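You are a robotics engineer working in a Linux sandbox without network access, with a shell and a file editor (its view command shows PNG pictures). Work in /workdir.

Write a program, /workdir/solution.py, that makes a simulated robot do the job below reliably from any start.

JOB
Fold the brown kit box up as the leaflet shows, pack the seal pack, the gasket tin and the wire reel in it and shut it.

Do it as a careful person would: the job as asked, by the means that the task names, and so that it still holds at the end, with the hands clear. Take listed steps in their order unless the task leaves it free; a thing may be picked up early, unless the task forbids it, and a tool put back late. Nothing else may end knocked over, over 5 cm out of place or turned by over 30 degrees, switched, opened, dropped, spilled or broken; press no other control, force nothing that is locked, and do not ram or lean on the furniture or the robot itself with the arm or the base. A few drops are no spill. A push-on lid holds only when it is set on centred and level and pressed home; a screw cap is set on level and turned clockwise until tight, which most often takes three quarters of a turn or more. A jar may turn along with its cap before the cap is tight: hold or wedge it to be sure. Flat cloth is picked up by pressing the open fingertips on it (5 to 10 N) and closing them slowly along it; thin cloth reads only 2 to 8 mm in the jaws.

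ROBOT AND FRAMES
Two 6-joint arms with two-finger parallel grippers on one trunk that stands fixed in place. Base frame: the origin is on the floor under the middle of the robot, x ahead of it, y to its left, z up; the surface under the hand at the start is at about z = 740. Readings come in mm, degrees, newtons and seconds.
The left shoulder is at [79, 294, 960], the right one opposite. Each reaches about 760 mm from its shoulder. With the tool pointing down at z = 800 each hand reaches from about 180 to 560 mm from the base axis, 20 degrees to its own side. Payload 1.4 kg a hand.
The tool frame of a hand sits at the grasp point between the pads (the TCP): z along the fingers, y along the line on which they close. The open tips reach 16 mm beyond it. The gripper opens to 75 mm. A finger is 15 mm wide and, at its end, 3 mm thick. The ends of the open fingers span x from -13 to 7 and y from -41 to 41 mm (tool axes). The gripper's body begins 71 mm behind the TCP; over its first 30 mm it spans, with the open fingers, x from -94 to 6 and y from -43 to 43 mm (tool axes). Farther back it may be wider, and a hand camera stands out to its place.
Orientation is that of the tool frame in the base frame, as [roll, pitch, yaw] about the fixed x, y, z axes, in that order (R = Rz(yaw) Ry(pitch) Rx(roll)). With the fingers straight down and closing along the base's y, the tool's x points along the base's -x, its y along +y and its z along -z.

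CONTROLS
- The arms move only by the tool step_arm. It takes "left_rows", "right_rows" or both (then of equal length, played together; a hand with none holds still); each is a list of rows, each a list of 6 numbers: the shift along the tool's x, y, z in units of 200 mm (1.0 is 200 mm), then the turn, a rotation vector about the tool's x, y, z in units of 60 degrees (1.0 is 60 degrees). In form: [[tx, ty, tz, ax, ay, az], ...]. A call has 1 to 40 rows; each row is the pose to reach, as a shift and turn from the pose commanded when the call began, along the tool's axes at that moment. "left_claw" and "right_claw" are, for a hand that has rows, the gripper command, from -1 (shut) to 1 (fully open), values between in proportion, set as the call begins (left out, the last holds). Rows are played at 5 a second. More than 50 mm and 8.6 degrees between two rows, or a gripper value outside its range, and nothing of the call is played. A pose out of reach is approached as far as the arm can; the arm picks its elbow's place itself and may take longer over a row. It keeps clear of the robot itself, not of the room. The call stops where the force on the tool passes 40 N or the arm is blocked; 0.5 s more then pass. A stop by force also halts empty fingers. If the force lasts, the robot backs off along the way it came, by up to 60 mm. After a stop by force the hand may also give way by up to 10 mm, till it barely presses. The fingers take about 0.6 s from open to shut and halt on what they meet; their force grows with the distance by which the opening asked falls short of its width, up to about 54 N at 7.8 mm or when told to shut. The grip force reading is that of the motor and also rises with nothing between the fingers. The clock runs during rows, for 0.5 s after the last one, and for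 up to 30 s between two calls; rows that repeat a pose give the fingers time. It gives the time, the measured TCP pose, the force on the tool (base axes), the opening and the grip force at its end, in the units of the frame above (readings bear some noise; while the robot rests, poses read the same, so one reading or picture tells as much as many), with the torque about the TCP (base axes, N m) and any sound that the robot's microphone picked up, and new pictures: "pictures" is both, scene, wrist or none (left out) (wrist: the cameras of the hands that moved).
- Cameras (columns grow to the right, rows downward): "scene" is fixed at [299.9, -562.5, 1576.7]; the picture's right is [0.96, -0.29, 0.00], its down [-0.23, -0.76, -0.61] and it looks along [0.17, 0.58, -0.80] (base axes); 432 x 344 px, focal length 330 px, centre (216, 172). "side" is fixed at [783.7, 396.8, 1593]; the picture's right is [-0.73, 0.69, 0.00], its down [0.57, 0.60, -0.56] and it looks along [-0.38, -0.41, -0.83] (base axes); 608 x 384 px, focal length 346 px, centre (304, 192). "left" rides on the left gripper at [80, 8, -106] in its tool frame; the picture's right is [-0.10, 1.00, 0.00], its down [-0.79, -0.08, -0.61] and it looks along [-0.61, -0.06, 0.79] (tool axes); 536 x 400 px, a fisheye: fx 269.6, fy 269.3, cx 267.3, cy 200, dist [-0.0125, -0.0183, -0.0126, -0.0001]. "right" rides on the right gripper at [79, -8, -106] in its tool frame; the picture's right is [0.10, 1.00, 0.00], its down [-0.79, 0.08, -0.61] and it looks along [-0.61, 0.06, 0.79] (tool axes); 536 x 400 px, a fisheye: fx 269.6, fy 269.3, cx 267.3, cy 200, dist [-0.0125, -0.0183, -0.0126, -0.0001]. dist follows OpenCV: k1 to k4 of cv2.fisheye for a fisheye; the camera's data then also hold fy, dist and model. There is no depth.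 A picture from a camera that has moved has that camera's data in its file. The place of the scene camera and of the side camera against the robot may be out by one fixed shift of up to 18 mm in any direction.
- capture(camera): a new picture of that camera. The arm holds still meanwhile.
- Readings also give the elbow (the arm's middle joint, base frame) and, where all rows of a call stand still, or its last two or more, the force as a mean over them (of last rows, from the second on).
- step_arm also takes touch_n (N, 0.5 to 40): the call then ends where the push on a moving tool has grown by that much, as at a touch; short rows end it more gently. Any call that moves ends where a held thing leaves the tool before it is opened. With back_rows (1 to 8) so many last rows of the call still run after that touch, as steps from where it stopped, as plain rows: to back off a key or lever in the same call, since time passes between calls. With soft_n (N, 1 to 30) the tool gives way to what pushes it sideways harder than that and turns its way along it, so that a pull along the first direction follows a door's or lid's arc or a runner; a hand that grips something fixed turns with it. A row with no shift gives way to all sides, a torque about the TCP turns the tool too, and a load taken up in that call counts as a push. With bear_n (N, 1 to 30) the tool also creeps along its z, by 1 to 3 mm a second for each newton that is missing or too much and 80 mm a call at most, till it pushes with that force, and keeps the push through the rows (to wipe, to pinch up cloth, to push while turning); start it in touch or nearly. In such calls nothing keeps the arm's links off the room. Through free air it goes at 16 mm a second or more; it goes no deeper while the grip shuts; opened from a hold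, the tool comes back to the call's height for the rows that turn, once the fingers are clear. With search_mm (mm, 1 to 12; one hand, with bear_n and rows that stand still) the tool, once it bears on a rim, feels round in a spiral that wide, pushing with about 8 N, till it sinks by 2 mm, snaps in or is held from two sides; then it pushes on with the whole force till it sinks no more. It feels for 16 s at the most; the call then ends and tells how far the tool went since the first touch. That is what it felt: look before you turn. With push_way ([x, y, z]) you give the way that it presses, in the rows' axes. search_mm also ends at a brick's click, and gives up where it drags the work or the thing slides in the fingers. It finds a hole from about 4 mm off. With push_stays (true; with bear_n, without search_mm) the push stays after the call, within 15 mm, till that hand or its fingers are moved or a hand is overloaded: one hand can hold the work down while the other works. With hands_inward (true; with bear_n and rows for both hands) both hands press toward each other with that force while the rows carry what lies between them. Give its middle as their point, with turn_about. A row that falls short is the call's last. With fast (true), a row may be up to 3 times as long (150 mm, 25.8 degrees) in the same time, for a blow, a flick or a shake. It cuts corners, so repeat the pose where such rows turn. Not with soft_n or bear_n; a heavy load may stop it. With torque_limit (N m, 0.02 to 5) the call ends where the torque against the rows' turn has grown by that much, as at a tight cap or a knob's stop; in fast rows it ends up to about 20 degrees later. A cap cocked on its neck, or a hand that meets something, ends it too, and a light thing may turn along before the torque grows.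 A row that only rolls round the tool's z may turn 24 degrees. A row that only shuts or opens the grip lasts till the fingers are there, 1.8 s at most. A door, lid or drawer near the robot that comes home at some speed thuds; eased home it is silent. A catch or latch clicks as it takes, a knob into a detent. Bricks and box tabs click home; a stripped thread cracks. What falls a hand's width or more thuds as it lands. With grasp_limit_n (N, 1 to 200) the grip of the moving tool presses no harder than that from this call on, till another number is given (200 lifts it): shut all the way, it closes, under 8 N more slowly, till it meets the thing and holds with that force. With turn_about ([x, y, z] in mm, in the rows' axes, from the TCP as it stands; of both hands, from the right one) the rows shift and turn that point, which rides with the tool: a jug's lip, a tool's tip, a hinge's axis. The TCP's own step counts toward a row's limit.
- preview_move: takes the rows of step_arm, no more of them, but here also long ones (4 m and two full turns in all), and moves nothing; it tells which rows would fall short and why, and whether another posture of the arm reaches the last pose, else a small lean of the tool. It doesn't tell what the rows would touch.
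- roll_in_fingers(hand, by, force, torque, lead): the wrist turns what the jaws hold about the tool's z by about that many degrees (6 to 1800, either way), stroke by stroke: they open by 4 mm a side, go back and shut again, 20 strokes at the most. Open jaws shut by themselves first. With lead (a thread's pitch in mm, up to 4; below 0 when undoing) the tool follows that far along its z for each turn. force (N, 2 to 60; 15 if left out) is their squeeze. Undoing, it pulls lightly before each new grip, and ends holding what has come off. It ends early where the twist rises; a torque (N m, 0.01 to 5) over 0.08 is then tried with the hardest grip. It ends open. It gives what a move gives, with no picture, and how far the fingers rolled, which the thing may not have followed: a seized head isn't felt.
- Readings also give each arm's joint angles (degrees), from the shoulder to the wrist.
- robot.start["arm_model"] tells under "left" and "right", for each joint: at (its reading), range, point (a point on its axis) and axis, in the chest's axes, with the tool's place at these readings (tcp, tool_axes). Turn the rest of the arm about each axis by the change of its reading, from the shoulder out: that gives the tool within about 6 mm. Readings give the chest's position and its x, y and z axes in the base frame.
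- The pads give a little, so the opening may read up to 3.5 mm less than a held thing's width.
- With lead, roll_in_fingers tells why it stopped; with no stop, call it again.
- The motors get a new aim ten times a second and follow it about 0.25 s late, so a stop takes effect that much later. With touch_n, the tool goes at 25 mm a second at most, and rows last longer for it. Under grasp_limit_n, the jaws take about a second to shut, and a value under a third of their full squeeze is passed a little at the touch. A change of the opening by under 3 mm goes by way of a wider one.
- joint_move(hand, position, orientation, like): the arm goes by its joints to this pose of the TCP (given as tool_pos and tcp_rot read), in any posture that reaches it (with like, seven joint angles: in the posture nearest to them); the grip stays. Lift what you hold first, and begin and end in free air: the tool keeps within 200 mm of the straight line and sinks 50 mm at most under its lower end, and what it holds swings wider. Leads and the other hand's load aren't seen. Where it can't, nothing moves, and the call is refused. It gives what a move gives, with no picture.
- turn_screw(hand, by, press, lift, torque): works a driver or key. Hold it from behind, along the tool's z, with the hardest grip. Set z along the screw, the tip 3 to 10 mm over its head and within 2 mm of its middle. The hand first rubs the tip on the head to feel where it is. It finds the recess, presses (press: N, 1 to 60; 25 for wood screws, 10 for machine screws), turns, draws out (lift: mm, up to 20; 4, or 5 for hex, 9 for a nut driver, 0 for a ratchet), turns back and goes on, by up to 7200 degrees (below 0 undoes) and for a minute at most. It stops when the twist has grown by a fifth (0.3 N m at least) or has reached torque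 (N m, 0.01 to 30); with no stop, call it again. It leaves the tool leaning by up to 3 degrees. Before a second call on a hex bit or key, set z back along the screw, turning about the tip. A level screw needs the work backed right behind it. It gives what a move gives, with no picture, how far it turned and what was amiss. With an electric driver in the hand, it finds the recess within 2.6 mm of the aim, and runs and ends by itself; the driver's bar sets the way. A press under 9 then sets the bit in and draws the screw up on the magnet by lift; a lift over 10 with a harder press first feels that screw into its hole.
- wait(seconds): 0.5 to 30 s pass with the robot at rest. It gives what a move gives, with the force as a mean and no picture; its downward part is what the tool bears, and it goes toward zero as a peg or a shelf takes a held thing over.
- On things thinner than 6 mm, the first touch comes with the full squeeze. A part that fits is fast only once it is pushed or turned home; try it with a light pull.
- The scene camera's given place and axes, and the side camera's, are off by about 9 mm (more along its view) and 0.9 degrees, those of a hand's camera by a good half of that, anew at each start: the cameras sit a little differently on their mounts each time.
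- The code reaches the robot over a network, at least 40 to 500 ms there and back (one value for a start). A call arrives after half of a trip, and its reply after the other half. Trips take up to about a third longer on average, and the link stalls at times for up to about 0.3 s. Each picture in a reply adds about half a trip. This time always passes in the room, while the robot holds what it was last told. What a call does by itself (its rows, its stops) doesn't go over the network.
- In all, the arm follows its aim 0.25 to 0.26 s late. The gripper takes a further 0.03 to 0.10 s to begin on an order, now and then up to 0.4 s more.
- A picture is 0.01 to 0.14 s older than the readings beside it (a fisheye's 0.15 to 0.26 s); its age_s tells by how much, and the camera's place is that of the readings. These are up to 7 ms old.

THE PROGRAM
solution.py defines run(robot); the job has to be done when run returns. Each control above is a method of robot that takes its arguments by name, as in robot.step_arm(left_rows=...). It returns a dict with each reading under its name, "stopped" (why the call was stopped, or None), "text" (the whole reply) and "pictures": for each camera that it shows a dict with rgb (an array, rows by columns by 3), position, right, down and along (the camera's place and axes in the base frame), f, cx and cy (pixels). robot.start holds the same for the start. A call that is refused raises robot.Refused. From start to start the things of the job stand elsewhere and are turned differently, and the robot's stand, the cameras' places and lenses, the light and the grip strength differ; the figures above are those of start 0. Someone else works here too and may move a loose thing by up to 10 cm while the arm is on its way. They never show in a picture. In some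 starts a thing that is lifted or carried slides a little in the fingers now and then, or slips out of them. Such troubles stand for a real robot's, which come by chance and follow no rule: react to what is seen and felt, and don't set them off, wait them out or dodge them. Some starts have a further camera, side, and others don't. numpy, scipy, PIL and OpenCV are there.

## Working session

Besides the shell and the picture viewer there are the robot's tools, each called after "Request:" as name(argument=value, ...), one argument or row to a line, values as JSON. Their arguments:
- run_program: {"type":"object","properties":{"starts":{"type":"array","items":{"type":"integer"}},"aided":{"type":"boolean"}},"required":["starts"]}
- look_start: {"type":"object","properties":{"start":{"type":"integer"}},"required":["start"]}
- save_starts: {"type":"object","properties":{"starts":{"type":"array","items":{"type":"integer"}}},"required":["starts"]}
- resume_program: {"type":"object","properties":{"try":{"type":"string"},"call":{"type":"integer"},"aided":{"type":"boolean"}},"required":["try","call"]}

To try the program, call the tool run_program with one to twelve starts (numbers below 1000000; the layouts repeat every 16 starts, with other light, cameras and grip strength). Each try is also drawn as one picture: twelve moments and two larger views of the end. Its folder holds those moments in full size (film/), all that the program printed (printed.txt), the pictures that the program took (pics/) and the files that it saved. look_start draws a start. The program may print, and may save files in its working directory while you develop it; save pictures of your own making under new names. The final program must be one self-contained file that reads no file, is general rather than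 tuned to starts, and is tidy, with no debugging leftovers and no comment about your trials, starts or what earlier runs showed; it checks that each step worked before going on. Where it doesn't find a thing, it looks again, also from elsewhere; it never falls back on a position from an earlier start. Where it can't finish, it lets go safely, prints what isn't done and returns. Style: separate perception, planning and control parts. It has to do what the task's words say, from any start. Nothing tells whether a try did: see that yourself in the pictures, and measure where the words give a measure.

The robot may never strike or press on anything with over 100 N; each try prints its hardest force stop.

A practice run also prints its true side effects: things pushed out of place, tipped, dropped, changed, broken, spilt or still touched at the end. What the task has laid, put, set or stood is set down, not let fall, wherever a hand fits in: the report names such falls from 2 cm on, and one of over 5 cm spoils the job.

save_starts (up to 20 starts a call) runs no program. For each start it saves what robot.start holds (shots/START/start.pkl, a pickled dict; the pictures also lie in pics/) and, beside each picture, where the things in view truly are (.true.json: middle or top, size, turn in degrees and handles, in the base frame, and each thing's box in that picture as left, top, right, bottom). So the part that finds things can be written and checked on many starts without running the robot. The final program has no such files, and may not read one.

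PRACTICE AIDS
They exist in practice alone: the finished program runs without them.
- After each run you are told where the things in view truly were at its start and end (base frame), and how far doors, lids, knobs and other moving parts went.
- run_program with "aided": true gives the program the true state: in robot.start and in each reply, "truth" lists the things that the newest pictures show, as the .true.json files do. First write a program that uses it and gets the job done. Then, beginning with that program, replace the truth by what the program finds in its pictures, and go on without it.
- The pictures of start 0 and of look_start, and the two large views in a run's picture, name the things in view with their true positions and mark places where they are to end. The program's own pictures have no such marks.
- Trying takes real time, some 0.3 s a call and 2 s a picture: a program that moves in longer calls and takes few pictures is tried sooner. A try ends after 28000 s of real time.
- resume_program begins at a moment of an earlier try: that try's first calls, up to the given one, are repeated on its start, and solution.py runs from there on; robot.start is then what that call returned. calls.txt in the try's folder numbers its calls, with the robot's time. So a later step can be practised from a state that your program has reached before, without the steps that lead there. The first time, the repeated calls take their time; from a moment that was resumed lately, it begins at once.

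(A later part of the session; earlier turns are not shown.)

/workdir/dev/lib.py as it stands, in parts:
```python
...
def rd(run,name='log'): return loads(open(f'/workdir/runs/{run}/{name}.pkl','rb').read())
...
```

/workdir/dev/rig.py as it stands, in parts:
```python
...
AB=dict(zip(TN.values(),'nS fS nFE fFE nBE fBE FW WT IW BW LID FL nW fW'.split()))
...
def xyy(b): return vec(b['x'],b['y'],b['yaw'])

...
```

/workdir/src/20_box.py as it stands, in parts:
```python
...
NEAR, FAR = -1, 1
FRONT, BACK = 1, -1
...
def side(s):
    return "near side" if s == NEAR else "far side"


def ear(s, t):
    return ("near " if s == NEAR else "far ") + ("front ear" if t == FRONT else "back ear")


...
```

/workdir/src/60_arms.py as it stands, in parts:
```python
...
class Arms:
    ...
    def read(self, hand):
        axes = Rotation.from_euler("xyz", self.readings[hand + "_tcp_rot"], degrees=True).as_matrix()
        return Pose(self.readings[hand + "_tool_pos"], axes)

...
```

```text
truly, parts that move: brown kit box right front ear turns from 90 (shut) to 0 (open) degrees: -0 at the start, -7.1 to 148 on the way, 89.6 at the end; brown kit box front wall turns from 90 (shut) to 0 (open) degrees: -0 at the start, -0.4 to 92.9 on the way, 89.5 at the end; brown kit box wall top turns from 90 (shut) to 0 (open) degrees: -0 at the start, -0 to 97.2 on the way, 81 at the end; brown kit box inner wall turns from 90 (shut) to 0 (open) degrees: -0 at the start, -0 to 109.9 on the way, 98.2 at the end; brown kit box right side turns from 90 (shut) to 0 (open) degrees: -0 at the start, -0 to 138 on the way, 88.7 at the end; brown kit box right lid wing turns from 90 (shut) to 0 (open) degrees: 0 at the start, 0 to 155.8 on the way, 92 at the end; brown kit box lid turns from 90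 (shut) to 0 (open) degrees: -0 at the start, -0 to 94.7 on the way, 94.7 at the end; brown kit box right back ear turns from 90 (shut) to 0 (open) degrees: 0 at the start, -7.1 to 154.4 on the way, 89.5 at the end
reached 17

start 78: the program ran to its end; ended at 1068 s after 468 calls; force stops 0; side effects: none; picture: runs/075_start78/film.png
truly, at the start (base frame, mm): brown kit box middle [472.0, -62.0, 741.0], turned 157.0 degrees; seal pack middle [557.0, 231.0, 750.0], turned -156.0 degrees; brown kit box inside top [471.0, -64.0, 743.0], turned 157.0 degrees; gasket tin middle [431.0, 256.0, 749.0], turned -124.0 degrees; wire reel middle [315.0, -420.0, 749.0], turned 131.0 degrees; diaphragm middle [370.0, 525.0, 751.0], turned -90.0 degrees; ring nut middle [325.0, 620.0, 748.0], turned -90.0 degrees; brown kit box right back ear middle [328.0, -116.0, 741.0], turned to 0.0 degrees (shut 90.0, open 0.0); brown kit box right lid wing middle [296.0, -217.0, 741.0], turned to 0.0 degrees (shut 90.0, open 0.0); scrap tray middle [430.0, 385.0, 752.0], turned -90.0 degrees; torn diaphragm middle [500.0, 525.0, 751.0], turned -90.0 degrees; brown kit box back wall middle [430.0, -160.0, 741.0], turned to -0.0 degrees (shut 90.0, open 0.0); brown kit box right side middle [369.0, -19.0, 741.0], turned to 0.0 degrees (shut 90.0, open 0.0); brown kit box lid middle [391.0, -253.0, 741.0], turned to 0.0 degrees (shut 90.0, open 0.0); brown kit box lid flap middle [353.0, -342.0, 741.0], turned to 0.0 degrees (shut 90.0, open 0.0); brown kit box left lid wing middle [482.0, -295.0, 741.0], turned to 0.0 degrees (shut 90.0, open 0.0)
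truly, at the end (base frame, mm): brown kit box middle [404.0, 57.0, 741.0], turned 148.0 degrees; seal pack middle [555.0, 296.0, 750.0], turned -157.0 degrees; brown kit box inside top [403.0, 56.0, 743.0], turned 148.0 degrees; gasket tin middle [323.0, 310.0, 749.0], turned 93.0 degrees; wire reel middle [312.0, -419.0, 749.0], turned 15.0 degrees; brown kit box lid middle [297.0, -113.0, 774.0], turned to 20.0 degrees (shut 90.0, open 0.0); brown kit box left lid wing middle [381.0, -169.0, 775.0], turned to 0.1 degrees (shut 90.0, open 0.0); brown kit box lid flap middle [251.0, -185.0, 817.0], turned to 17.8 degrees (shut 90.0, open 0.0); brown kit box right front ear middle [390.0, 163.0, 775.0], turned to 82.5 degrees (shut 90.0, open 0.0); brown kit box left front ear middle [507.0, 90.0, 776.0], turned to 81.9 degrees (shut 90.0, open 0.0); brown kit box front wall middle [460.0, 147.0, 741.0], turned to -0.0 degrees (shut 90.0, open 0.0); brown kit box wall top middle [475.0, 171.0, 742.0], turned to 1.2 degrees (shut 90.0, open 0.0); brown kit box left back ear middle [430.0, -84.0, 763.0], turned to -1.5 degrees (shut 90.0, open 0.0); brown kit box inner wall middle [490.0, 194.0, 742.0], turned to -0.0 degrees (shut 90.0, open 0.0); brown kit box back wall middle [347.0, -33.0, 743.0], turned to 2.9 degrees (shut 90.0, open 0.0); brown kit box right side middle [323.0, 108.0, 765.0], turned to 69.5 degrees (shut 90.0, open 0.0)
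truly, parts that move: brown kit box right back ear turns from 90 (shut) to 0 (open) degrees: 0 at the start, -3.2 to 0.5 on the way, -0 at the end; brown kit box right lid wing turns from 90 (shut) to 0 (open) degrees: 0 at the start, 0 to 0.7 on the way, 0.5 at the end; brown kit box back wall turns from 90 (shut) to 0 (open) degrees: -0 at the start, -0 to 21.4 on the way, 2.9 at the end; brown kit box right side turns from 90 (shut) to 0 (open) degrees: 0 at the start, 0 to 136 on the way, 69.5 at the end; brown kit box lid turns from 90 (shut) to 0 (open) degrees: 0 at the start, 0 to 84.7 on the way, 20 at the end; brown kit box lid flap turns from 90 (shut) to 0 (open) degrees: 0 at the start, -0.2 to 39.6 on the way, 17.8 at the end; brown kit box left lid wing turns from 90 (shut) to 0 (open) degrees: 0 at the start, 0 to 0.1 on the way, 0.1 at the end; brown kit box right front ear turns from 90 (shut) to 0 (open) degrees: -0 at the start, -3.1 to 144.3 on the way, 82.5 at the end
reached 6

start 79: the program ran to its end; ended at 1415 s after 620 calls; force stops 0; side effects: none; picture: runs/075_start79/film.png
truly, at the start (base frame, mm): brown kit box middle [343.0, 107.0, 741.0], turned 165.0 degrees; seal pack middle [313.0, 372.0, 750.0], turned 19.0 degrees; brown kit box inside top [343.0, 106.0, 743.0], turned 165.0 degrees; gasket tin middle [515.0, 379.0, 749.0], turned -76.0 degrees; wire reel middle [254.0, -435.0, 749.0], turned -21.0 degrees; brown kit box lid middle [290.0, -93.0, 741.0], turned to 0.0 degrees (shut 90.0, open 0.0); brown kit box back wall middle [316.0, 4.0, 741.0], turned to -0.0 degrees (shut 90.0, open 0.0); brown kit box inner wall middle [385.0, 263.0, 741.0], turned to -0.0 degrees (shut 90.0,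 open 0.0); brown kit box right lid wing middle [192.0, -70.0, 741.0], turned to 0.0 degrees (shut 90.0, open 0.0); brown kit box wall top middle [378.0, 237.0, 741.0], turned to -0.0 degrees (shut 90.0, open 0.0); brown kit box right back ear middle [209.0, 33.0, 741.0], turned to 0.0 degrees (shut 90.0, open 0.0); brown kit box right front ear middle [263.0, 240.0, 741.0], turned to -0.0 degrees (shut 90.0, open 0.0); brown kit box front wall middle [370.0, 210.0, 741.0], turned to -0.0 degrees (shut 90.0, open 0.0); brown kit box left lid wing middle [387.0, -122.0, 741.0], turned to 0.0 degrees (shut 90.0, open 0.0); brown kit box lid flap middle [265.0, -186.0, 741.0], turned to 0.0 degrees (shut 90.0, open 0.0); brown kit box left back ear middle [423.0, -23.0, 741.0], turned to 0.0 degrees (shut 90.0, open 0.0)
truly, at the end (base frame, mm): brown kit box middle [411.0, 25.0, 741.0], turned 179.0 degrees; seal pack middle [378.0, 56.0, 753.0], turned 179.0 degrees; brown kit box inside top [411.0, 23.0, 743.0], turned 179.0 degrees; gasket tin middle [449.0, 62.0, 752.0], turned 116.0 degrees; wire reel middle [422.0, -10.0, 752.0], turned -110.0 degrees; brown kit box wall top middle [411.0, 103.0, 791.0], turned to 79.4 degrees (shut 90.0, open 0.0); brown kit box left front ear middle [469.0, 103.0, 766.0], turned to 89.6 degrees (shut 90.0, open 0.0); brown kit box inner wall middle [411.0, 99.0, 768.0], turned to 99.7 degrees (shut 90.0, open 0.0); brown kit box front wall middle [412.0, 107.0, 766.0], turned to 89.5 degrees (shut 90.0, open 0.0); brown kit box lid flap middle [411.0, 95.0, 764.0], turned to 84.9 degrees (shut 90.0, open 0.0); brown kit box lid middle [411.0, 18.0, 787.0], turned to 94.8 degrees (shut 90.0, open 0.0); brown kit box right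 front ear middle [354.0, 104.0, 766.0], turned to 89.6 degrees (shut 90.0, open 0.0); brown kit box left lid wing middle [492.0, 19.0, 768.0], turned to 92.8 degrees (shut 90.0, open 0.0); brown kit box left side middle [497.0, 24.0, 766.0], turned to 89.8 degrees (shut 90.0, open 0.0); brown kit box right back ear middle [351.0, -53.0, 766.0], turned to 89.4 degrees (shut 90.0, open 0.0); brown kit box back wall middle [410.0, -58.0, 766.0], turned to 87.6 degrees (shut 90.0, open 0.0)
truly, parts that move: brown kit box lid turns from 90 (shut) to 0 (open) degrees: 0 at the start, -0.1 to 94.8 on the way, 94.8 at the end; brown kit box back wall turns from 90 (shut) to 0 (open) degrees: -0 at the start, -1.8 to 90.6 on the way, 87.6 at the end; brown kit box inner wall turns from 90 (shut) to 0 (open) degrees: -0 at the start, -0 to 108 on the way, 99.7 at the end; brown kit box right lid wing turns from 90 (shut) to 0 (open) degrees: 0 at the start, 0 to 154.9 on the way, 91.5 at the end; brown kit box wall top turns from 90 (shut) to 0 (open) degrees: -0 at the start, -0 to 89.3 on the way, 79.4 at the end; brown kit box right back ear turns from 90 (shut) to 0 (open) degrees: 0 at the start, -4.1 to 152.7 on the way, 89.4 at the end; brown kit box right front ear turns from 90 (shut) to 0 (open) degrees: -0 at the start, -4.1 to 146.9 on the way, 89.6 at the end; brown kit box front wall turns from 90 (shut) to 0 (open) degrees: -0 at the start, -2.7 to 92.9 on the way, 89.5 at the end
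reached 17

start 80: the program ran to its end; ended at 1400 s after 601 calls; force stops 0; side effects: none; picture: runs/075_start80/film.png
truly, at the start (base frame, mm): brown kit box middle [478.0, 70.0, 741.0], turned 166.0 degrees; seal pack middle [410.0, 310.0, 750.0], turned 142.0 degrees; brown kit box inside top [478.0, 69.0, 743.0], turned 166.0 degrees; gasket tin middle [625.0, 303.0, 749.0], turned -106.0 degrees; wire reel middle [470.0, -361.0, 749.0], turned 126.0 degrees; brown kit box right front ear middle [396.0, 201.0, 741.0], turned to -0.0 degrees (shut 90.0, open 0.0); brown kit box right side middle [370.0, 97.0, 741.0], turned to 0.0 degrees (shut 90.0, open 0.0); brown kit box right lid wing middle [331.0, -110.0, 741.0], turned to 0.0 degrees (shut 90.0, open 0.0); brown kit box front wall middle [503.0, 174.0, 741.0], turned to -0.0 degrees (shut 90.0, open 0.0); brown kit box right back ear middle [346.0, -6.0, 741.0], turned to 0.0 degrees (shut 90.0, open 0.0); brown kit box wall top middle [510.0, 201.0, 741.0], turned to -0.0 degrees (shut 90.0, open 0.0); brown kit box inner wall middle [516.0, 227.0, 741.0], turned to -0.0 degrees (shut 90.0, open 0.0); brown kit box lid middle [429.0, -131.0, 741.0], turned to -0.0 degrees (shut 90.0, open 0.0); brown kit box back wall middle [453.0, -33.0, 741.0], turned to -0.0 degrees (shut 90.0, open 0.0); brown kit box lid flap middle [407.0, -225.0, 741.0], turned to 0.0 degrees (shut 90.0, open 0.0); scrap tray middle [530.0, 435.0, 752.0], turned -90.0 degrees
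truly, at the end (base frame, mm): brown kit box middle [458.0, 36.0, 741.0], turned 170.0 degrees; seal pack middle [428.0, 70.0, 753.0], turned 170.0 degrees; brown kit box inside top [457.0, 34.0, 743.0], turned 170.0 degrees; gasket tin middle [503.0, 62.0, 752.0], turned -34.0 degrees; wire reel middle [462.0, -1.0, 752.0], turned -5.0 degrees; brown kit box wall top middle [472.0, 113.0, 791.0], turned to 78.5 degrees (shut 90.0, open 0.0); brown kit box front wall middle [472.0, 116.0, 766.0], turned to 89.5 degrees (shut 90.0, open 0.0); brown kit box inner wall middle [471.0, 109.0, 768.0], turned to 100.5 degrees (shut 90.0, open 0.0); brown kit box lid flap middle [470.0, 105.0, 766.0], turned to 85.7 degrees (shut 90.0, open 0.0); brown kit box left front ear middle [528.0, 102.0, 766.0], turned to 89.6 degrees (shut 90.0, open 0.0); brown kit box right front ear middle [415.0, 123.0, 766.0], turned to 89.6 degrees (shut 90.0, open 0.0); brown kit box lid middle [456.0, 29.0, 788.0], turned to 94.1 degrees (shut 90.0, open 0.0); brown kit box left lid wing middle [537.0, 17.0, 769.0], turned to 91.7 degrees (shut 90.0, open 0.0); brown kit box left side middle [543.0, 20.0, 766.0], turned to 89.7 degrees (shut 90.0, open 0.0); brown kit box back wall middle [443.0, -46.0, 766.0], turned to 87.6 degrees (shut 90.0, open 0.0); brown kit box right lid wing middle [377.0, 46.0, 769.0], turned to 91.2 degrees (shut 90.0, open 0.0)
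truly, parts that move: brown kit box right front ear turns from 90 (shut) to 0 (open) degrees: -0 at the start, -2.9 to 146.9 on the way, 89.6 at the end; brown kit box right side turns from 90 (shut) to 0 (open) degrees: 0 at the start, 0 to 135.9 on the way, 88.7 at the end; brown kit box right lid wing turns from 90 (shut) to 0 (open) degrees: 0 at the start, 0 to 155 on the way, 91.2 at the end; brown kit box front wall turns from 90 (shut) to 0 (open) degrees: -0 at the start, -0.6 to 93.1 on the way, 89.5 at the end; brown kit box right back ear turns from 90 (shut) to 0 (open) degrees: 0 at the start, -2.9 to 154 on the way, 89.7 at the end; brown kit box wall top turns from 90 (shut) to 0 (open) degrees: -0 at the start, -0 to 80.2 on the way, 78.5 at the end; brown kit box inner wall turns from 90 (shut) to 0 (open) degrees: -0 at the start, -0 to 108.7 on the way, 100.5 at the end; brown kit box lid turns from 90 (shut) to 0 (open) degrees: -0 at the start, -0.2 to 94.1 on the way, 94.1 at the end
reached 17

start 82: the program ran to its end; ended at 1636 s after 679 calls; force stops 0; side effects: kit reel was dropped, not set down; wire reel was let fall 7 cm into its place; picture: runs/075_start82/film.png
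truly, at the start (base frame, mm): brown kit box middle [366.0, 74.0, 741.0], turned 158.0 degrees; seal pack middle [246.0, 334.0, 750.0], turned 58.0 degrees; brown kit box inside top [365.0, 72.0, 743.0], turned 158.0 degrees; gasket tin middle [487.0, 304.0, 749.0], turned 85.0 degrees; wire reel middle [268.0, -343.0, 749.0], turned 75.0 degrees; brown kit box right front ear middle [304.0, 215.0, 741.0], turned to -0.0 degrees (shut 90.0, open 0.0); brown kit box inner wall middle [427.0, 223.0, 741.0], turned to -0.0 degrees (shut 90.0, open 0.0); brown kit box wall top middle [417.0, 198.0, 741.0], turned to -0.0 degrees (shut 90.0, open 0.0); brown kit box lid middle [287.0, -118.0, 741.0], turned to -0.0 degrees (shut 90.0, open 0.0); brown kit box right lid wing middle [193.0, -83.0, 741.0], turned to 0.0 degrees (shut 90.0, open 0.0); brown kit box front wall middle [406.0, 172.0, 741.0], turned to -0.0 degrees (shut 90.0, open 0.0); brown kit box back wall middle [326.0, -25.0, 741.0], turned to -0.0 degrees (shut 90.0, open 0.0); scrap tray middle [380.0, 485.0, 752.0], turned -90.0 degrees; brown kit box right back ear middle [223.0, 18.0, 741.0], turned to 0.0 degrees (shut 90.0, open 0.0); brown kit box lid flap middle [251.0, -207.0, 741.0], turned to 0.0 degrees (shut 90.0, open 0.0); brown kit box left lid wing middle [380.0, -159.0, 741.0], turned to 0.0 degrees (shut 90.0, open 0.0)
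truly, at the end (base frame, mm): brown kit box middle [413.0, 128.0, 741.0], turned 139.0 degrees; seal pack middle [399.0, 162.0, 753.0], turned -38.0 degrees; brown kit box inside top [412.0, 127.0, 743.0], turned 139.0 degrees; gasket tin middle [477.0, 108.0, 752.0], turned 61.0 degrees; wire reel middle [400.0, 92.0, 752.0], turned 83.0 degrees; brown kit box left back ear middle [403.0, 24.0, 767.0], turned to 75.0 degrees (shut 90.0, open 0.0); brown kit box left lid wing middle [342.0, -78.0, 784.0], turned to 92.5 degrees (shut 90.0, open 0.0); brown kit box left side middle [479.0, 71.0, 766.0], turned to 88.6 degrees (shut 90.0, open 0.0); brown kit box back wall middle [344.0, 48.0, 744.0], turned to 4.8 degrees (shut 90.0, open 0.0); brown kit box lid middle [279.0, -26.0, 765.0], turned to 10.2 degrees (shut 90.0, open 0.0); brown kit box right side middle [347.0, 185.0, 766.0], turned to 88.7 degrees (shut 90.0, open 0.0); brown kit box right back ear middle [316.0, 107.0, 767.0], turned to 87.3 degrees (shut 90.0, open 0.0); brown kit box right front ear middle [421.0, 225.0, 767.0], turned to 89.6 degrees (shut 90.0, open 0.0); brown kit box lid flap middle [226.0, -88.0, 804.0], turned to 52.9 degrees (shut 90.0, open 0.0); brown kit box right lid wing middle [219.0, 28.0, 784.0], turned to 91.8 degrees (shut 90.0, open 0.0); brown kit box wall top middle [464.0, 188.0, 791.0], turned to 80.4 degrees (shut 90.0, open 0.0)
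truly, parts that move: brown kit box right front ear turns from 90 (shut) to 0 (open) degrees: -0 at the start, -5.6 to 146.8 on the way, 89.6 at the end; brown kit box inner wall turns from 90 (shut) to 0 (open) degrees: -0 at the start, -0 to 108.2 on the way, 98.6 at the end; brown kit box wall top turns from 90 (shut) to 0 (open) degrees: -0 at the start, -0 to 86.8 on the way, 80.4 at the end; brown kit box lid turns from 90 (shut) to 0 (open) degrees: -0 at the start, -0.1 to 83.8 on the way, 10.2 at the end; brown kit box right lid wing turns from 90 (shut) to 0 (open) degrees: 0 at the start, 0 to 155 on the way, 91.8 at the end; brown kit box front wall turns from 90 (shut) to 0 (open) degrees: -0 at the start, -0.1 to 92.9 on the way, 89.5 at the end; brown kit box back wall turns from 90 (shut) to 0 (open) degrees: -0 at the start, -1.8 to 63.6 on the way, 4.8 at the end; brown kit box right back ear turns from 90 (shut) to 0 (open) degrees: 0 at the start, -5.6 to 153.9 on the way, 87.3 at the end
reached 16

start 84: the program ran to its end; ended at 1067 s after 431 calls; force stops 0; side effects: none; picture: runs/075_start84/film.png
truly, at the start (base frame, mm): brown kit box middle [385.0, 93.0, 741.0], turned -169.0 degrees; seal pack middle [265.0, 358.0, 750.0], turned 80.0 degrees; brown kit box inside top [385.0, 91.0, 743.0], turned -169.0 degrees; gasket tin middle [521.0, 286.0, 749.0], turned 124.0 degrees; wire reel middle [289.0, -296.0, 749.0], turned 158.0 degrees; brown kit box inner wall middle [355.0, 252.0, 741.0], turned to 0.0 degrees (shut 90.0, open 0.0); brown kit box wall top middle [360.0, 225.0, 741.0], turned to -0.0 degrees (shut 90.0, open 0.0); brown kit box front wall middle [365.0, 198.0, 741.0], turned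 to -0.0 degrees (shut 90.0, open 0.0); brown kit box right front ear middle [256.0, 178.0, 741.0], turned to -0.0 degrees (shut 90.0, open 0.0); brown kit box right back ear middle [295.0, -31.0, 741.0], turned to 0.0 degrees (shut 90.0, open 0.0); brown kit box right lid wing middle [325.0, -132.0, 741.0], turned to 0.0 degrees (shut 90.0, open 0.0); brown kit box left front ear middle [474.0, 219.0, 741.0], turned to -0.0 degrees (shut 90.0, open 0.0); brown kit box right side middle [276.0, 73.0, 741.0], turned to 0.0 degrees (shut 90.0, open 0.0); brown kit box back wall middle [405.0, -11.0, 741.0], turned to -0.0 degrees (shut 90.0, open 0.0); brown kit box lid middle [423.0, -111.0, 741.0], turned to 0.0 degrees (shut 90.0, open 0.0); brown kit box left side middle [494.0, 114.0, 741.0], turned to 0.0 degrees (shut 90.0, open 0.0)
truly, at the end (base frame, mm): brown kit box middle [422.0, 48.0, 741.0], turned -179.0 degrees; seal pack middle [270.0, 356.0, 750.0], turned 81.0 degrees; brown kit box inside top [422.0, 46.0, 743.0], turned -179.0 degrees; gasket tin middle [493.0, 332.0, 749.0], turned 101.0 degrees; wire reel middle [312.0, -368.0, 749.0], turned 159.0 degrees; brown kit box lid flap middle [425.0, -190.0, 895.0], turned to -1.0 degrees (shut 90.0, open 0.0); brown kit box right back ear middle [364.0, -32.0, 767.0], turned to 87.6 degrees (shut 90.0, open 0.0); brown kit box right side middle [335.0, 47.0, 766.0], turned to 88.7 degrees (shut 90.0, open 0.0); brown kit box right lid wing middle [324.0, -130.0, 824.0], turned to 1.5 degrees (shut 90.0, open 0.0); brown kit box lid middle [425.0, -127.0, 822.0], turned to 22.8 degrees (shut 90.0, open 0.0); brown kit box back wall middle [424.0, -55.0, 753.0], turned to 26.6 degrees (shut 90.0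, open 0.0); brown kit box right front ear middle [364.0, 126.0, 767.0], turned to 89.6 degrees (shut 90.0, open 0.0); brown kit box wall top middle [421.0, 127.0, 791.0], turned to 80.0 degrees (shut 90.0, open 0.0); brown kit box left back ear middle [483.0, -30.0, 767.0], turned to 87.4 degrees (shut 90.0, open 0.0); brown kit box inner wall middle [421.0, 123.0, 768.0], turned to 99.0 degrees (shut 90.0, open 0.0); brown kit box front wall middle [421.0, 130.0, 766.0], turned to 89.5 degrees (shut 90.0, open 0.0)
truly, parts that move: brown kit box inner wall turns from 90 (shut) to 0 (open) degrees: 0 at the start, 0 to 110.2 on the way, 99 at the end; brown kit box wall top turns from 90 (shut) to 0 (open) degrees: -0 at the start, -0 to 97.9 on the way, 80 at the end; brown kit box front wall turns from 90 (shut) to 0 (open) degrees: -0 at the start, -0.1 to 92.3 on the way, 89.5 at the end; brown kit box right front ear turns from 90 (shut) to 0 (open) degrees: -0 at the start, -10.1 to 145.5 on the way, 89.6 at the end; brown kit box right back ear turns from 90 (shut) to 0 (open) degrees: 0 at the start, -10.1 to 154.8 on the way, 87.6 at the end; brown kit box right lid wing turns from 90 (shut) to 0 (open) degrees: 0 at the start, 0 to 4 on the way, 1.5 at the end; brown kit box left front ear turns from 90 (shut) to 0 (open) degrees: -0 at the start, -2.6 to 146.7 on the way, 89.6 at the end; brown kit box right side turns from 90 (shut) to 0 (open) degrees: 0 at the start, 0 to 139.4 on the way, 88.7 at the end
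reached 10

start 85: the program ran to its end; ended at 2168 s after 925 calls; force stops 0; side effects: kit tin was dropped, not set down; kit reel was dropped, not set down; gasket tin was let fall 6 cm into its place; wire reel was let fall 13 cm into its place; picture: runs/075_start85/film.png
truly, at the start (base frame, mm): brown kit box middle [474.0, -52.0, 741.0], turned 157.0 degrees; seal pack middle [512.0, 242.0, 750.0], turned 68.0 degrees; brown kit box inside top [473.0, -53.0, 743.0], turned 157.0 degrees; gasket tin middle [400.0, 180.0, 749.0], turned 57.0 degrees; wire reel middle [448.0, -413.0, 749.0], turned -43.0 degrees; brown kit box right back ear middle [330.0, -105.0, 741.0], turned to 0.0 degrees (shut 90.0, open 0.0); brown kit box right lid wing middle [298.0, -205.0, 741.0], turned to 0.0 degrees (shut 90.0, open 0.0); brown kit box back wall middle [432.0, -150.0, 741.0], turned to -0.0 degrees (shut 90.0, open 0.0); brown kit box lid middle [392.0, -242.0, 741.0], turned to -0.0 degrees (shut 90.0, open 0.0); brown kit box right front ear middle [414.0, 91.0, 741.0], turned to -0.0 degrees (shut 90.0, open 0.0); brown kit box right side middle [372.0, -8.0, 741.0], turned to -0.0 degrees (shut 90.0, open 0.0); brown kit box lid flap middle [354.0, -331.0, 741.0], turned to 0.0 degrees (shut 90.0, open 0.0); brown kit box left lid wing middle [483.0, -285.0, 741.0], turned to 0.0 degrees (shut 90.0, open 0.0); brown kit box left back ear middle [534.0, -193.0, 741.0], turned to 0.0 degrees (shut 90.0, open 0.0); brown kit box inner wall middle [538.0, 97.0, 741.0], turned to -0.0 degrees (shut 90.0, open 0.0); brown kit box wall top middle [527.0, 71.0, 741.0], turned to -0.0 degrees (shut 90.0, open 0.0)
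truly, at the end (base frame, mm): brown kit box middle [491.0, 166.0, 741.0], turned 177.0 degrees; seal pack middle [457.0, 193.0, 753.0], turned 178.0 degrees; brown kit box inside top [491.0, 164.0, 743.0], turned 177.0 degrees; gasket tin middle [508.0, 228.0, 766.0], turned 0.0 degrees; wire reel middle [501.0, 125.0, 752.0], turned -65.0 degrees; brown kit box lid middle [486.0, 60.0, 856.0], turned to 44.1 degrees (shut 90.0, open 0.0); brown kit box lid flap middle [487.0, 86.0, 938.0], turned to 68.4 degrees (shut 90.0, open 0.0); brown kit box right lid wing middle [405.0, 83.0, 857.0], turned to 91.7 degrees (shut 90.0, open 0.0); brown kit box right front ear middle [437.0, 247.0, 767.0], turned to 89.6 degrees (shut 90.0, open 0.0); brown kit box wall top middle [494.0, 244.0, 791.0], turned to 80.5 degrees (shut 90.0, open 0.0); brown kit box left lid wing middle [568.0, 75.0, 857.0], turned to 92.5 degrees (shut 90.0, open 0.0); brown kit box front wall middle [495.0, 247.0, 766.0], turned to 89.5 degrees (shut 90.0, open 0.0); brown kit box back wall middle [486.0, 69.0, 761.0], turned to 50.9 degrees (shut 90.0, open 0.0); brown kit box inner wall middle [494.0, 240.0, 767.0], turned to 98.5 degrees (shut 90.0, open 0.0); brown kit box right back ear middle [428.0, 90.0, 767.0], turned to 89.8 degrees (shut 90.0, open 0.0); brown kit box left back ear middle [547.0, 85.0, 767.0], turned to 90.0 degrees (shut 90.0, open 0.0)
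truly, parts that move: brown kit box right back ear turns from 90 (shut) to 0 (open) degrees: 0 at the start, 0 to 90.2 on the way, 89.8 at the end; brown kit box right lid wing turns from 90 (shut) to 0 (open) degrees: 0 at the start, 0 to 154.6 on the way, 91.7 at the end; brown kit box back wall turns from 90 (shut) to 0 (open) degrees: -0 at the start, -0 to 90.5 on the way, 50.9 at the end; brown kit box lid turns from 90 (shut) to 0 (open) degrees: -0 at the start, -0 to 78.3 on the way, 44.1 at the end; brown kit box right front ear turns from 90 (shut) to 0 (open) degrees: -0 at the start, -0 to 89.6 on the way, 89.6 at the end; brown kit box right side turns from 90 (shut) to 0 (open) degrees: -0 at the start, -0 to 88.7 on the way, 88.7 at the end; brown kit box lid flap turns from 90 (shut) to 0 (open) degrees: 0 at the start, -29.4 to 115.8 on the way, 68.4 at the end; brown kit box left lid wing turns from 90 (shut) to 0 (open) degrees: 0 at the start, 0 to 153.5 on the way, 92.5 at the end
reached 16

start 86: the program ran to its end; ended at 1341 s after 590 calls; force stops 0; side effects: none; picture: runs/075_start86/film.png
truly, at the start (base frame, mm): brown kit box middle [422.0, -48.0, 741.0], turned -167.0 degrees; seal pack middle [295.0, 268.0, 750.0], turned -109.0 degrees; brown kit box inside top [423.0, -50.0, 743.0], turned -167.0 degrees; gasket tin middle [499.0, 295.0, 749.0], turned 12.0 degrees; wire reel middle [388.0, -380.0, 749.0], turned 29.0 degrees; brown kit box right side middle [314.0, -74.0, 741.0], turned to 0.0 degrees (shut 90.0, open 0.0); brown kit box right back ear middle [339.0, -177.0, 741.0], turned to 0.0 degrees (shut 90.0, open 0.0); brown kit box inner wall middle [385.0, 109.0, 741.0], turned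 to 0.0 degrees (shut 90.0, open 0.0); brown kit box wall top middle [391.0, 82.0, 741.0], turned to -0.0 degrees (shut 90.0, open 0.0); brown kit box back wall middle [447.0, -151.0, 741.0], turned to -0.0 degrees (shut 90.0, open 0.0); brown kit box right front ear middle [289.0, 31.0, 741.0], turned to -0.0 degrees (shut 90.0, open 0.0); brown kit box front wall middle [398.0, 55.0, 741.0], turned to -0.0 degrees (shut 90.0, open 0.0); brown kit box right lid wing middle [373.0, -276.0, 741.0], turned to 0.0 degrees (shut 90.0, open 0.0); brown kit box lid middle [471.0, -250.0, 741.0], turned to 0.0 degrees (shut 90.0, open 0.0); brown kit box left front ear middle [505.0, 82.0, 741.0], turned to -0.0 degrees (shut 90.0, open 0.0); brown kit box left side middle [530.0, -22.0, 741.0], turned to 0.0 degrees (shut 90.0, open 0.0)
truly, at the end (base frame, mm): brown kit box middle [433.0, 3.0, 741.0], turned 178.0 degrees; seal pack middle [399.0, 31.0, 753.0], turned 179.0 degrees; brown kit box inside top [433.0, 1.0, 743.0], turned 178.0 degrees; gasket tin middle [472.0, 29.0, 752.0], turned -157.0 degrees; wire reel middle [443.0, -34.0, 752.0], turned -40.0 degrees; brown kit box wall top middle [435.0, 81.0, 791.0], turned to 80.5 degrees (shut 90.0, open 0.0); brown kit box left front ear middle [492.0, 79.0, 766.0], turned to 89.6 degrees (shut 90.0, open 0.0); brown kit box front wall middle [435.0, 84.0, 766.0], turned to 89.5 degrees (shut 90.0, open 0.0); brown kit box inner wall middle [435.0, 77.0, 767.0], turned to 98.6 degrees (shut 90.0, open 0.0); brown kit box lid flap middle [435.0, 73.0, 764.0], turned to 84.9 degrees (shut 90.0, open 0.0); brown kit box right front ear middle [378.0, 83.0, 766.0], turned to 89.6 degrees (shut 90.0, open 0.0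); brown kit box lid middle [433.0, -4.0, 787.0], turned to 94.8 degrees (shut 90.0, open 0.0); brown kit box right back ear middle [371.0, -74.0, 766.0], turned to 90.2 degrees (shut 90.0, open 0.0); brown kit box left lid wing middle [514.0, -4.0, 768.0], turned to 92.7 degrees (shut 90.0, open 0.0); brown kit box left side middle [519.0, 0.0, 766.0], turned to 89.7 degrees (shut 90.0, open 0.0); brown kit box back wall middle [430.0, -80.0, 766.0], turned to 87.6 degrees (shut 90.0, open 0.0)
truly, parts that move: brown kit box right side turns from 90 (shut) to 0 (open) degrees: 0 at the start, 0 to 88.7 on the way, 88.7 at the end; brown kit box right back ear turns from 90 (shut) to 0 (open) degrees: 0 at the start, 0 to 90.5 on the way, 90.2 at the end; brown kit box inner wall turns from 90 (shut) to 0 (open) degrees: 0 at the start, 0 to 98.6 on the way, 98.6 at the end; brown kit box wall top turns from 90 (shut) to 0 (open) degrees: -0 at the start, -0 to 80.6 on the way, 80.5 at the end; brown kit box back wall turns from 90 (shut) to 0 (open) degrees: -0 at the start, -0.1 to 90.5 on the way, 87.6 at the end; brown kit box right front ear turns from 90 (shut) to 0 (open) degrees: -0 at the start, -0 to 89.6 on the way, 89.6 at the end; brown kit box front wall turns from 90 (shut) to 0 (open) degrees: -0 at the start, -0.1 to 89.5 on the way, 89.5 at the end; brown kit box right lid wing turns from 90 (shut) to 0 (open) degrees: 0 at the start, 0 to 91.6 on the way, 91.2 at the end
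reached 17
```

```bash
cd /workdir; sed -n '/== 5/,$p' runs/075_start78/dev.txt | cut -c1-210; echo; sed -n '/== 9/,$p' runs/075_start84/dev.txt | cut -c1-210
```

```text
== 5 raise the sides call 268 real 972
[287] t692 n2 q0.88 at 435,18,-2.2 err 6.3,1.9,-0.2 fS=81/81
[310] t761 n2 q0.87 at 437,19,-2.5 err 6.4,1.7,0.5 nS=80/81
== 6 fold the ears in call 310 real 1175
[324] t795 n2 q0.88 at 434,21,2.2 err 5.9,2.2,0.2 fS=81/81 fFE=86/83
[338] t828 n2 q0.86 at 437,25,-2.0 err 5.9,1.5,-0.0 nS=80/81 nFE=85/84
  # 343 ['stopped in row 20 (right hand): the held thing left the tool; the commanded pose is now the measured one']
  MISHAP ('stopped in row 20 (right hand): the held thing left the tool; the commanded pose is now the measured one',) ['play:1678', 'play:2560', 'follow:1606', 'fold_ear:1974']
  anchor left [0.8 1.1] [1.1 0.5] False
  anchor right [12.2  1.2] [5.1 0.6] False
[355] t861 n4 q0.81 at 429,79,-30.5 err 6.3,1.5,0.5 LID=17/20 fS=63/65 fBE=-2/-2
[369] t888 n4 q0.82 at 420,23,-11.7 err 3.1,0.0,0.3 
[381] t910 n4 q0.79 at 425,19,-9.1 err 6.1,0.3,-0.1 
[395] t932 n4 q0.80 at 425,18,-7.4 err 5.7,0.8,-0.4 
  # 400 ['stopped in row 17 (right hand): the held thing left the tool; the commanded pose is now the measured one']
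  MISHAP ('stopped in row 17 (right hand): the held thing left the tool; the commanded pose is now the measured one',) ['play:1678', 'play:2560', 'follow:1606', 'fold_ear:1974']
  anchor left [2.4 0.4] [1.  0.2] False
  anchor right [2.9 0.6] [1.6 0.3] False
[412] t965 n4 q0.82 at 410,60,-30.3 err 6.5,1.3,-0.3 fS=64/65 fBE=-2/-2
[425] t991 n4 q0.85 at 418,21,-13.4 err 3.7,0.0,0.6 
[438] t1014 n4 q0.82 at 422,20,-12.0 err 6.7,0.5,0.0 
[451] t1035 n4 q0.81 at 423,18,-10.1 err 6.5,1.1,-0.1 
  # 456 ['stopped in row 16 (right hand): the held thing left the tool; the commanded pose is now the measured one']
  MISHAP ('stopped in row 16 (right hand): the held thing left the tool; the commanded pose is now the measured one',) ['play:1678', 'play:2560', 'follow:1606', 'fold_ear:1974']
  anchor left [4.1 0.5] [1.9 0.2] False
  anchor right [3.8 0.6] [1.1 0.2] False
[468] t1067 n4 q0.82 at 410,58,-31.9 err 6.1,1.4,0.1 fS=64/65 fBE=-1/-2
('FAILED', Failed('it did not work in 3 tries'))
== end 6 call 468 clock 1067 real 1705

== 9 raise the back wall call 366 real 1449
[380] t962 n2 q0.75 at 411,32,-2.4 err -10.1,-16.8,-3.4 BW=27/26 LID=21/22 FL=0/-1
== 10 fold the wings call 380 real 1519
  # 385 ['stopped in row 2 (right hand): the held thing left the tool; the commanded pose is now the measured one']
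  MISHAP ('stopped in row 2 (right hand): the held thing left the tool; the commanded pose is now the measured one',) ['play:1678', 'play:2560', 'follow:1606', 'pinch:1878']
  anchor left [6.8 2. ] [3.5 0.5] False
  anchor right [2.4 0.3] [2.4 0.3] False
[397] t996 n4 q0.75 at 412,32,-2.5 err -9.9,-16.1,-3.5 BW=27/26 LID=22/23 nW=-1/2
  # 402 ['stopped in row 2 (right hand): the held thing left the tool; the commanded pose is now the measured one']
  MISHAP ('stopped in row 2 (right hand): the held thing left the tool; the commanded pose is now the measured one',) ['play:1678', 'play:2560', 'follow:1606', 'pinch:1878']
  anchor left [7.2 1.8] [3.7 0.6] False
  anchor right [1.9 0.3] [1.1 0.3] False
[414] t1030 n4 q0.75 at 412,32,-2.5 err -9.6,-17.3,-3.5 BW=28/26 LID=21/23 nW=-2/2
  # 419 ['stopped in row 2 (right hand): the held thing left the tool; the commanded pose is now the measured one']
  MISHAP ('stopped in row 2 (right hand): the held thing left the tool; the commanded pose is now the measured one',) ['play:1678', 'play:2560', 'follow:1606', 'pinch:1878']
  anchor left [6.2 1.8] [2.2 0.3] False
  anchor right [1.5 0.5] [1.5 0.5] False
[431] t1066 n4 q0.75 at 413,32,-2.4 err -9.3,-16.5,-3.4 BW=27/27 LID=22/23 nW=-1/2
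('FAILED', Failed('it did not work in 3 tries'))
== end 10 call 431 clock 1066 real 1684
```

```bash
cd /workdir; sed -n '/== 3/,/== 5/p' runs/075_start78/dev.txt | cut -c1-190; cat > /tmp/q.py <<'E'
exec(open('/workdir/dev/lib.py').read())
import os
for run in sorted(glob.glob('/workdir/runs/07[245]_*')):
    run=os.path.basename(run); I=rd(run,'ins')
    k=[k for k,i in enumerate(I) if ear(FAR,BACK) in i['expected']][0]; t=I[k-1]['truth']; b=I[k-1]['box']
    print(run[-2:],' '.join('%s %.1f/%.1f'%(AB[n],b[n],t[n]) for n in ('back wall','lid',side(FAR),ear(FAR,BACK)) if n in t),'moved',xyy(I[k]['box'])-xyy(b),'| next',xyy(I[k+1]['box'])-xyy(I[k]['box']))
E
python3 /tmp/q.py; sed -n '/^def ear_grip/,/^def /p' src/52_folds.py; sed -n '/^PANELS/,/^$/p;/def .*panels/,/^$/p' src/20_box.py | head -50
```

```text
== 3 tumble call 77 real 247
[91] n1 wire reel [ 428. -198.] true [ 421. -199.  752.]
FLIP wire reel 1
  close 33 [ 428. -198.] -> [ 435.6 -197.2  761.7] 0.56 standing true [ 429. -197.  765.] tilt 90
[101] n2 wire reel [ 435.6 -187.7] true [ 429. -197.  765.]
  TOPPLE wire reel
  close 35 [ 435.6 -187.7] -> [ 431.6 -248.7  761.7] 0.36 standing true [ 426. -252.  764.] tilt 90
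  close 43 [ 426. -280.] -> [ 432.4 -251.3  761.7] 0.60 standing true [ 426. -252.  764.] tilt 90
[121] n10 wire reel [ 430.8 -260.7] true [ 426. -252.  764.]
  TOPPLE wire reel
  close 45 [ 430.8 -260.7] -> [ 437.5 -208.7  761.7] 0.54 standing true [ 431. -211.  764.] tilt 90
  close 47 [ 437.8 -199.2] -> [ 437.5 -210.1  761.7] 0.58 standing true [ 431. -211.  764.] tilt 90
[132] n4 wire reel [ 437.8 -200.6] true [ 431. -211.  764.]
  TOPPLE wire reel
  close 49 [ 437.8 -200.6] -> [ 438.7 -167.5  761.7] 0.64 standing true [ 433. -169.  764.] tilt 90
[139] n2 wire reel [ 439. -158.] true [ 433. -169.  764.]
  TOPPLE wire reel
[146] n2 wire reel [ 441. -105.] true [ 435. -106.  752.]
[159] n1 wire reel [ 319. -419.] true [ 312. -419.  749.]
[172] n1 gasket tin [429.  43.] true [424.  44. 752.]
FLIP gasket tin 1
  close 57 [429.  43.] -> [433.   40.  763.6] 0.35 standing true [427.  39. 767.] tilt 87
  close 65 [442.  48.] -> [432.9  37.6 763.6] 0.36 standing true [427.  39. 767.] tilt 87
  close 67 [432.8  28.5] -> [432.4  37.9 763.6] 0.46 standing true [427.  39. 767.] tilt 87
[199] n12 gasket tin [431.1  28.5] true [427.  39. 767.]
  TOPPLE gasket tin
[206] n2 gasket tin [428.  73.] true [421.  72. 753.]
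[219] n1 gasket tin [331. 314.] true [323. 310. 749.]
[222] t512 n2 q0.89 at 431,2,-0.4 err 5.5,1.8,-0.4 
== 4 crease the sides call 222 real 755
[236] t541 n2 q0.90 at 431,2,-0.4 err 5.8,0.9,-0.4 BW=0/-0 LID=12/12 FL=1/1
[268] t628 n2 q0.89 at 435,17,-2.4 err 6.3,1.4,-0.4 LID=12/12 FL=18/18 nS=24/24 fS=19/18
== 5 raise the sides call 268 real 972
20 BW 2.4/-0.0 LID 10.3/14.1 fS 82.2/81.4 fBE -1.2/-0.9 moved [-4.3 -2.5 -3.8] | next [ 0.7 -4.5  2.3]
24 BW 0.7/-0.0 LID 11.7/12.8 fS 83.0/80.9 fBE -1.7/-1.1 moved [-0.4 -2.2 -0.2] | next [-1.3 -2.7  1.1]
30 BW 4.0/0.6 LID 11.2/15.8 fS 80.6/81.2 fBE -2.1/-1.3 moved [-5.6 -3.1 -3.6] | next [-1.3 -1.8  0.3]
31 BW 2.6/-0.0 LID 13.3/16.8 fS 79.0/81.0 fBE 0.6/-1.2 moved [-1.  -1.1 -0.5] | next [-1.7 -1.8  1.6]
33 BW 0.5/-0.0 LID 12.7/13.2 fS 82.1/80.7 fBE -1.9/-1.2 moved [-1.2 -2.6 -0.7] | next [ 0.6 -2.4  2.5]
37 BW 1.9/0.0 LID 12.9/15.6 fS 82.1/80.9 fBE -1.3/-1.2 moved [-0.6 -2.2 -0.5] | next [ 0.1 -0.6  0.8]
38 BW 2.6/0.7 LID 12.0/14.3 fS 80.6/80.8 fBE -1.8/-1.3 moved [-1.5 -1.7 -0.8] | next [-0.8 -1.7  1.2]
42 BW 1.0/-0.0 LID 10.9/12.4 fS 81.9/80.6 fBE -1.7/-1.2 moved [-2.9 -3.4 -1.5] | next [-0.4 -1.1  0.7]
43 BW 1.8/-0.0 LID 13.1/15.9 fS 82.0/81.3 fBE -1.4/-1.2 moved [ 0.3 -1.6 -0.3] | next [-0.3 -0.8  0.2]
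44 BW 1.1/-0.0 LID 10.5/12.1 fS 80.9/80.9 fBE -1.7/-1.1 moved [-0.2 -2.  -0.2] | next [ 1.8 -2.5  2.9]
45 BW 1.0/-0.0 LID 9.2/10.5 fS 80.4/80.9 fBE -1.9/-1.1 moved [-4.6 -2.1 -2.3] | next [ 0.8 -1.6  1.6]
50 BW 2.3/-0.0 LID 8.7/12.6 fS 81.7/81.2 fBE -0.9/-1.0 moved [ 0.2 -1.7 -0.2] | next [ 0.8 -2.9  1.4]
63 BW 3.4/0.2 LID 10.3/14.9 fS 78.5/80.9 fBE 0.6/-1.1 moved [-0.2 -1.3 -0.2] | next [-1.  -1.6  0.9]
64 BW 1.2/-0.0 LID 10.2/12.0 fS 81.5/80.7 fBE -1.2/-1.1 moved [-0.9 -1.9 -0.6] | next [-0.2  0.5  0.1]
65 BW 1.1/-0.0 LID 13.5/15.0 fS 82.3/80.8 fBE -1.9/-1.1 moved [-0.2 -2.1 -0.3] | next [-0.2 -0.9  0.9]
66 BW 1.7/-0.0 LID 9.2/12.0 fS 81.2/81.0 fBE -1.1/-1.1 moved [-0.4 -1.2 -0.1] | next [ 2.  -2.   1.7]
67 BW 2.3/-0.0 LID 9.7/13.3 fS 82.1/80.9 fBE -1.1/-1.1 moved [ 0.5 -1.7 -0. ] | next [ 0.4 -3.4  2.2]
68 BW 1.7/-0.0 LID 12.8/16.0 fS 82.7/80.8 fBE -1.1/-1.2 moved [-3.5 -2.4 -3.4] | next [ 1.2 -4.1  2.6]
69 BW 0.5/-0.0 LID 12.4/13.2 fS 82.9/80.8 fBE -1.5/-1.1 moved [-0.3 -1.3 -0.3] | next [ 0.1 -1.9  0.5]
70 BW 2.7/0.8 LID 13.6/16.1 fS 81.1/80.8 fBE -1.6/-1.1 moved [-0.6 -2.  -0.4] | next [-1.2 -1.2  0.6]
71 BW 2.2/-0.0 LID 9.3/12.2 fS 80.1/80.8 fBE -1.6/-1.2 moved [-1.5 -2.5 -1.1] | next [-0.8 -0.3 -0.2]
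72 BW 1.0/-0.0 LID 11.7/13.1 fS 82.1/80.9 fBE -1.4/-1.1 moved [-1.1 -1.9 -0.8] | next [-1.5 -2.3  1.4]
73 BW 1.1/-0.0 LID 11.1/12.8 fS 81.8/80.8 fBE -1.6/-1.1 moved [-0.2 -1.6 -0.2] | next [-1.3 -2.6  2.2]
74 BW 1.0/-0.0 LID 12.3/13.5 fS 82.2/80.9 fBE -1.8/-1.1 moved [-2.3 -2.6 -1.1] | next [-1.4 -1.6  1.3]
75 BW 2.1/0.3 LID 12.4/15.3 fS 81.0/80.9 fBE -1.5/-1.1 moved [ 0.3 -1.7 -0.3] | next [-0.3 -0.4  0.2]
76 BW 1.4/-0.0 LID 10.7/12.4 fS 79.8/80.8 fBE -1.7/-1.1 moved [-0.3 -1.2 -0.3] | next [-0.1 -1.7  0.8]
77 BW 1.4/-0.0 LID 11.3/13.3 fS 81.9/81.1 fBE -1.5/-1.1 moved [-0.3 -1.1 -0.1] | next [-1.  -1.3  1.1]
78 BW 3.8/2.3 LID 14.3/16.4 fS 81.5/80.9 fBE -1.6/-1.2 moved [ -7.7  53.  -28.5] | next [ -9.1 -55.5  18.8]
79 BW 2.6/0.0 LID 13.6/17.2 fS 79.4/81.0 fBE 0.6/-1.1 moved [-0.5 -1.1 -0.2] | next [-0.2 -2.9  2.8]
80 BW 1.6/-0.0 LID 10.6/13.2 fS 82.2/81.0 fBE -1.5/-1.2 moved [-1.9 -2.3 -1. ] | next [-0.2 -2.5  2.2]
82 BW 3.3/-0.0 LID 7.0/11.9 fS 80.3/81.1 fBE -1.1/-1.1 moved [ 0.3 -1.5 -0.3] | next [-0.2 -3.9  2.1]
84 BW 2.0/-0.0 LID 9.6/12.8 fS 80.5/80.9 fBE -1.3/-1.1 moved [-0.6 -2.1 -0.7] | next [ 2.4 -2.3  1.6]
85 BW 1.0/-0.0 LID 11.1/0.0 fS 81.7/0.1 fBE -1.6/0.1 moved [-1.3 -2.3 -0.6] | next [ 1.5 -1.9  1.7]
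86 BW 3.2/0.0 LID 12.1/0.0 fS 80.5/0.2 fBE -1.9/0.1 moved [ 0.6 -1.7 -0.3] | next [-0.5 -0.7  0.6]
def ear_grip(box, s, t, angle):
    """A pinch from above on an ear of an upright side."""
    reach, camera_side, leans = (44, t, (0.35, 0.3, 0.15)) if s == FAR else (27, -t, (0.1, -0.05, -0.1))
    return on_panel(box, ear(s, t), {side(s): 86, ear(s, t): angle}, (s * 108.5, t * (78.2 + reach), 1.5),
                    (-s, -t * np.interp(angle, (0, 90, 140), leans), 0), camera_side * Y)


def tipping_grip(box, angle, lift=0):
def make_panels():
    panels = {
        "base": Panel(None, mirrored([(86.5, -81.5), (86.5, 81.5)])),
        "front wall": Panel("base", mirrored([(86.5, 81.5), (86.5, 130.4)]), (0, 81.5), (0, 1)),
        "wall top": Panel("front wall", mirrored([(84.5, 130.4), (84.5, 137.4)]), (0, 130.4), (0, 1)),
        "inner wall": Panel("wall top", mirrored([(83.5, 137.4), (80.5, 184.5), (65, 184.5), (64, 187.3), (30, 187.3),
                                                  (29, 184.5)]), (0, 137.4), (0, 1)),
        "back wall": Panel("base", mirrored([(86.5, -130.5), (86.5, -81.5)]), (0, -81.5), (0, -1)),
        "lid": Panel("back wall", mirrored([(82, -283.5), (82, -130.5)]), (0, -130.5), (0, -1)),
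        "flap": Panel("lid", mirrored([(64, -323.5), (77, -283.5)]), (0, -283.5), (0, -1)),
    }
    for s in (NEAR, FAR):
        def on_side(points):
            return [(s * u, v) for u, v in points][::s]
        panels[side(s)] = Panel("base", on_side([(86.5, -78.2), (135.5, -78.2), (135.5, 78.2), (86.5, 78.2)]),
                                (s * 86.5, 0), (s, 0))
        panels[ear(s, FRONT)] = Panel(side(s), on_side([(89, 78.2), (133.5, 78.2), (133.5, 117.5), (123, 137.3),
                                                        (89, 137.3)]), (0, 78.2), (0, 1))
        panels[ear(s, BACK)] = Panel(side(s), on_side([(89, -135.5), (123, -135.5), (133.3, -114), (133.3, -78.2),
                                                       (89, -78.2)]), (0, -78.2), (0, -1))
        panels[wing(s)] = Panel("lid", on_side([(82, -275.8), (121.7, -260.7), (121.7, -183.5), (112.5, -164.7),
                                                (103.5, -151.9), (94.7, -143.6), (82, -137.2)]), (s * 82, 0), (s, 0))
    return panels

PANELS = make_panels()
```

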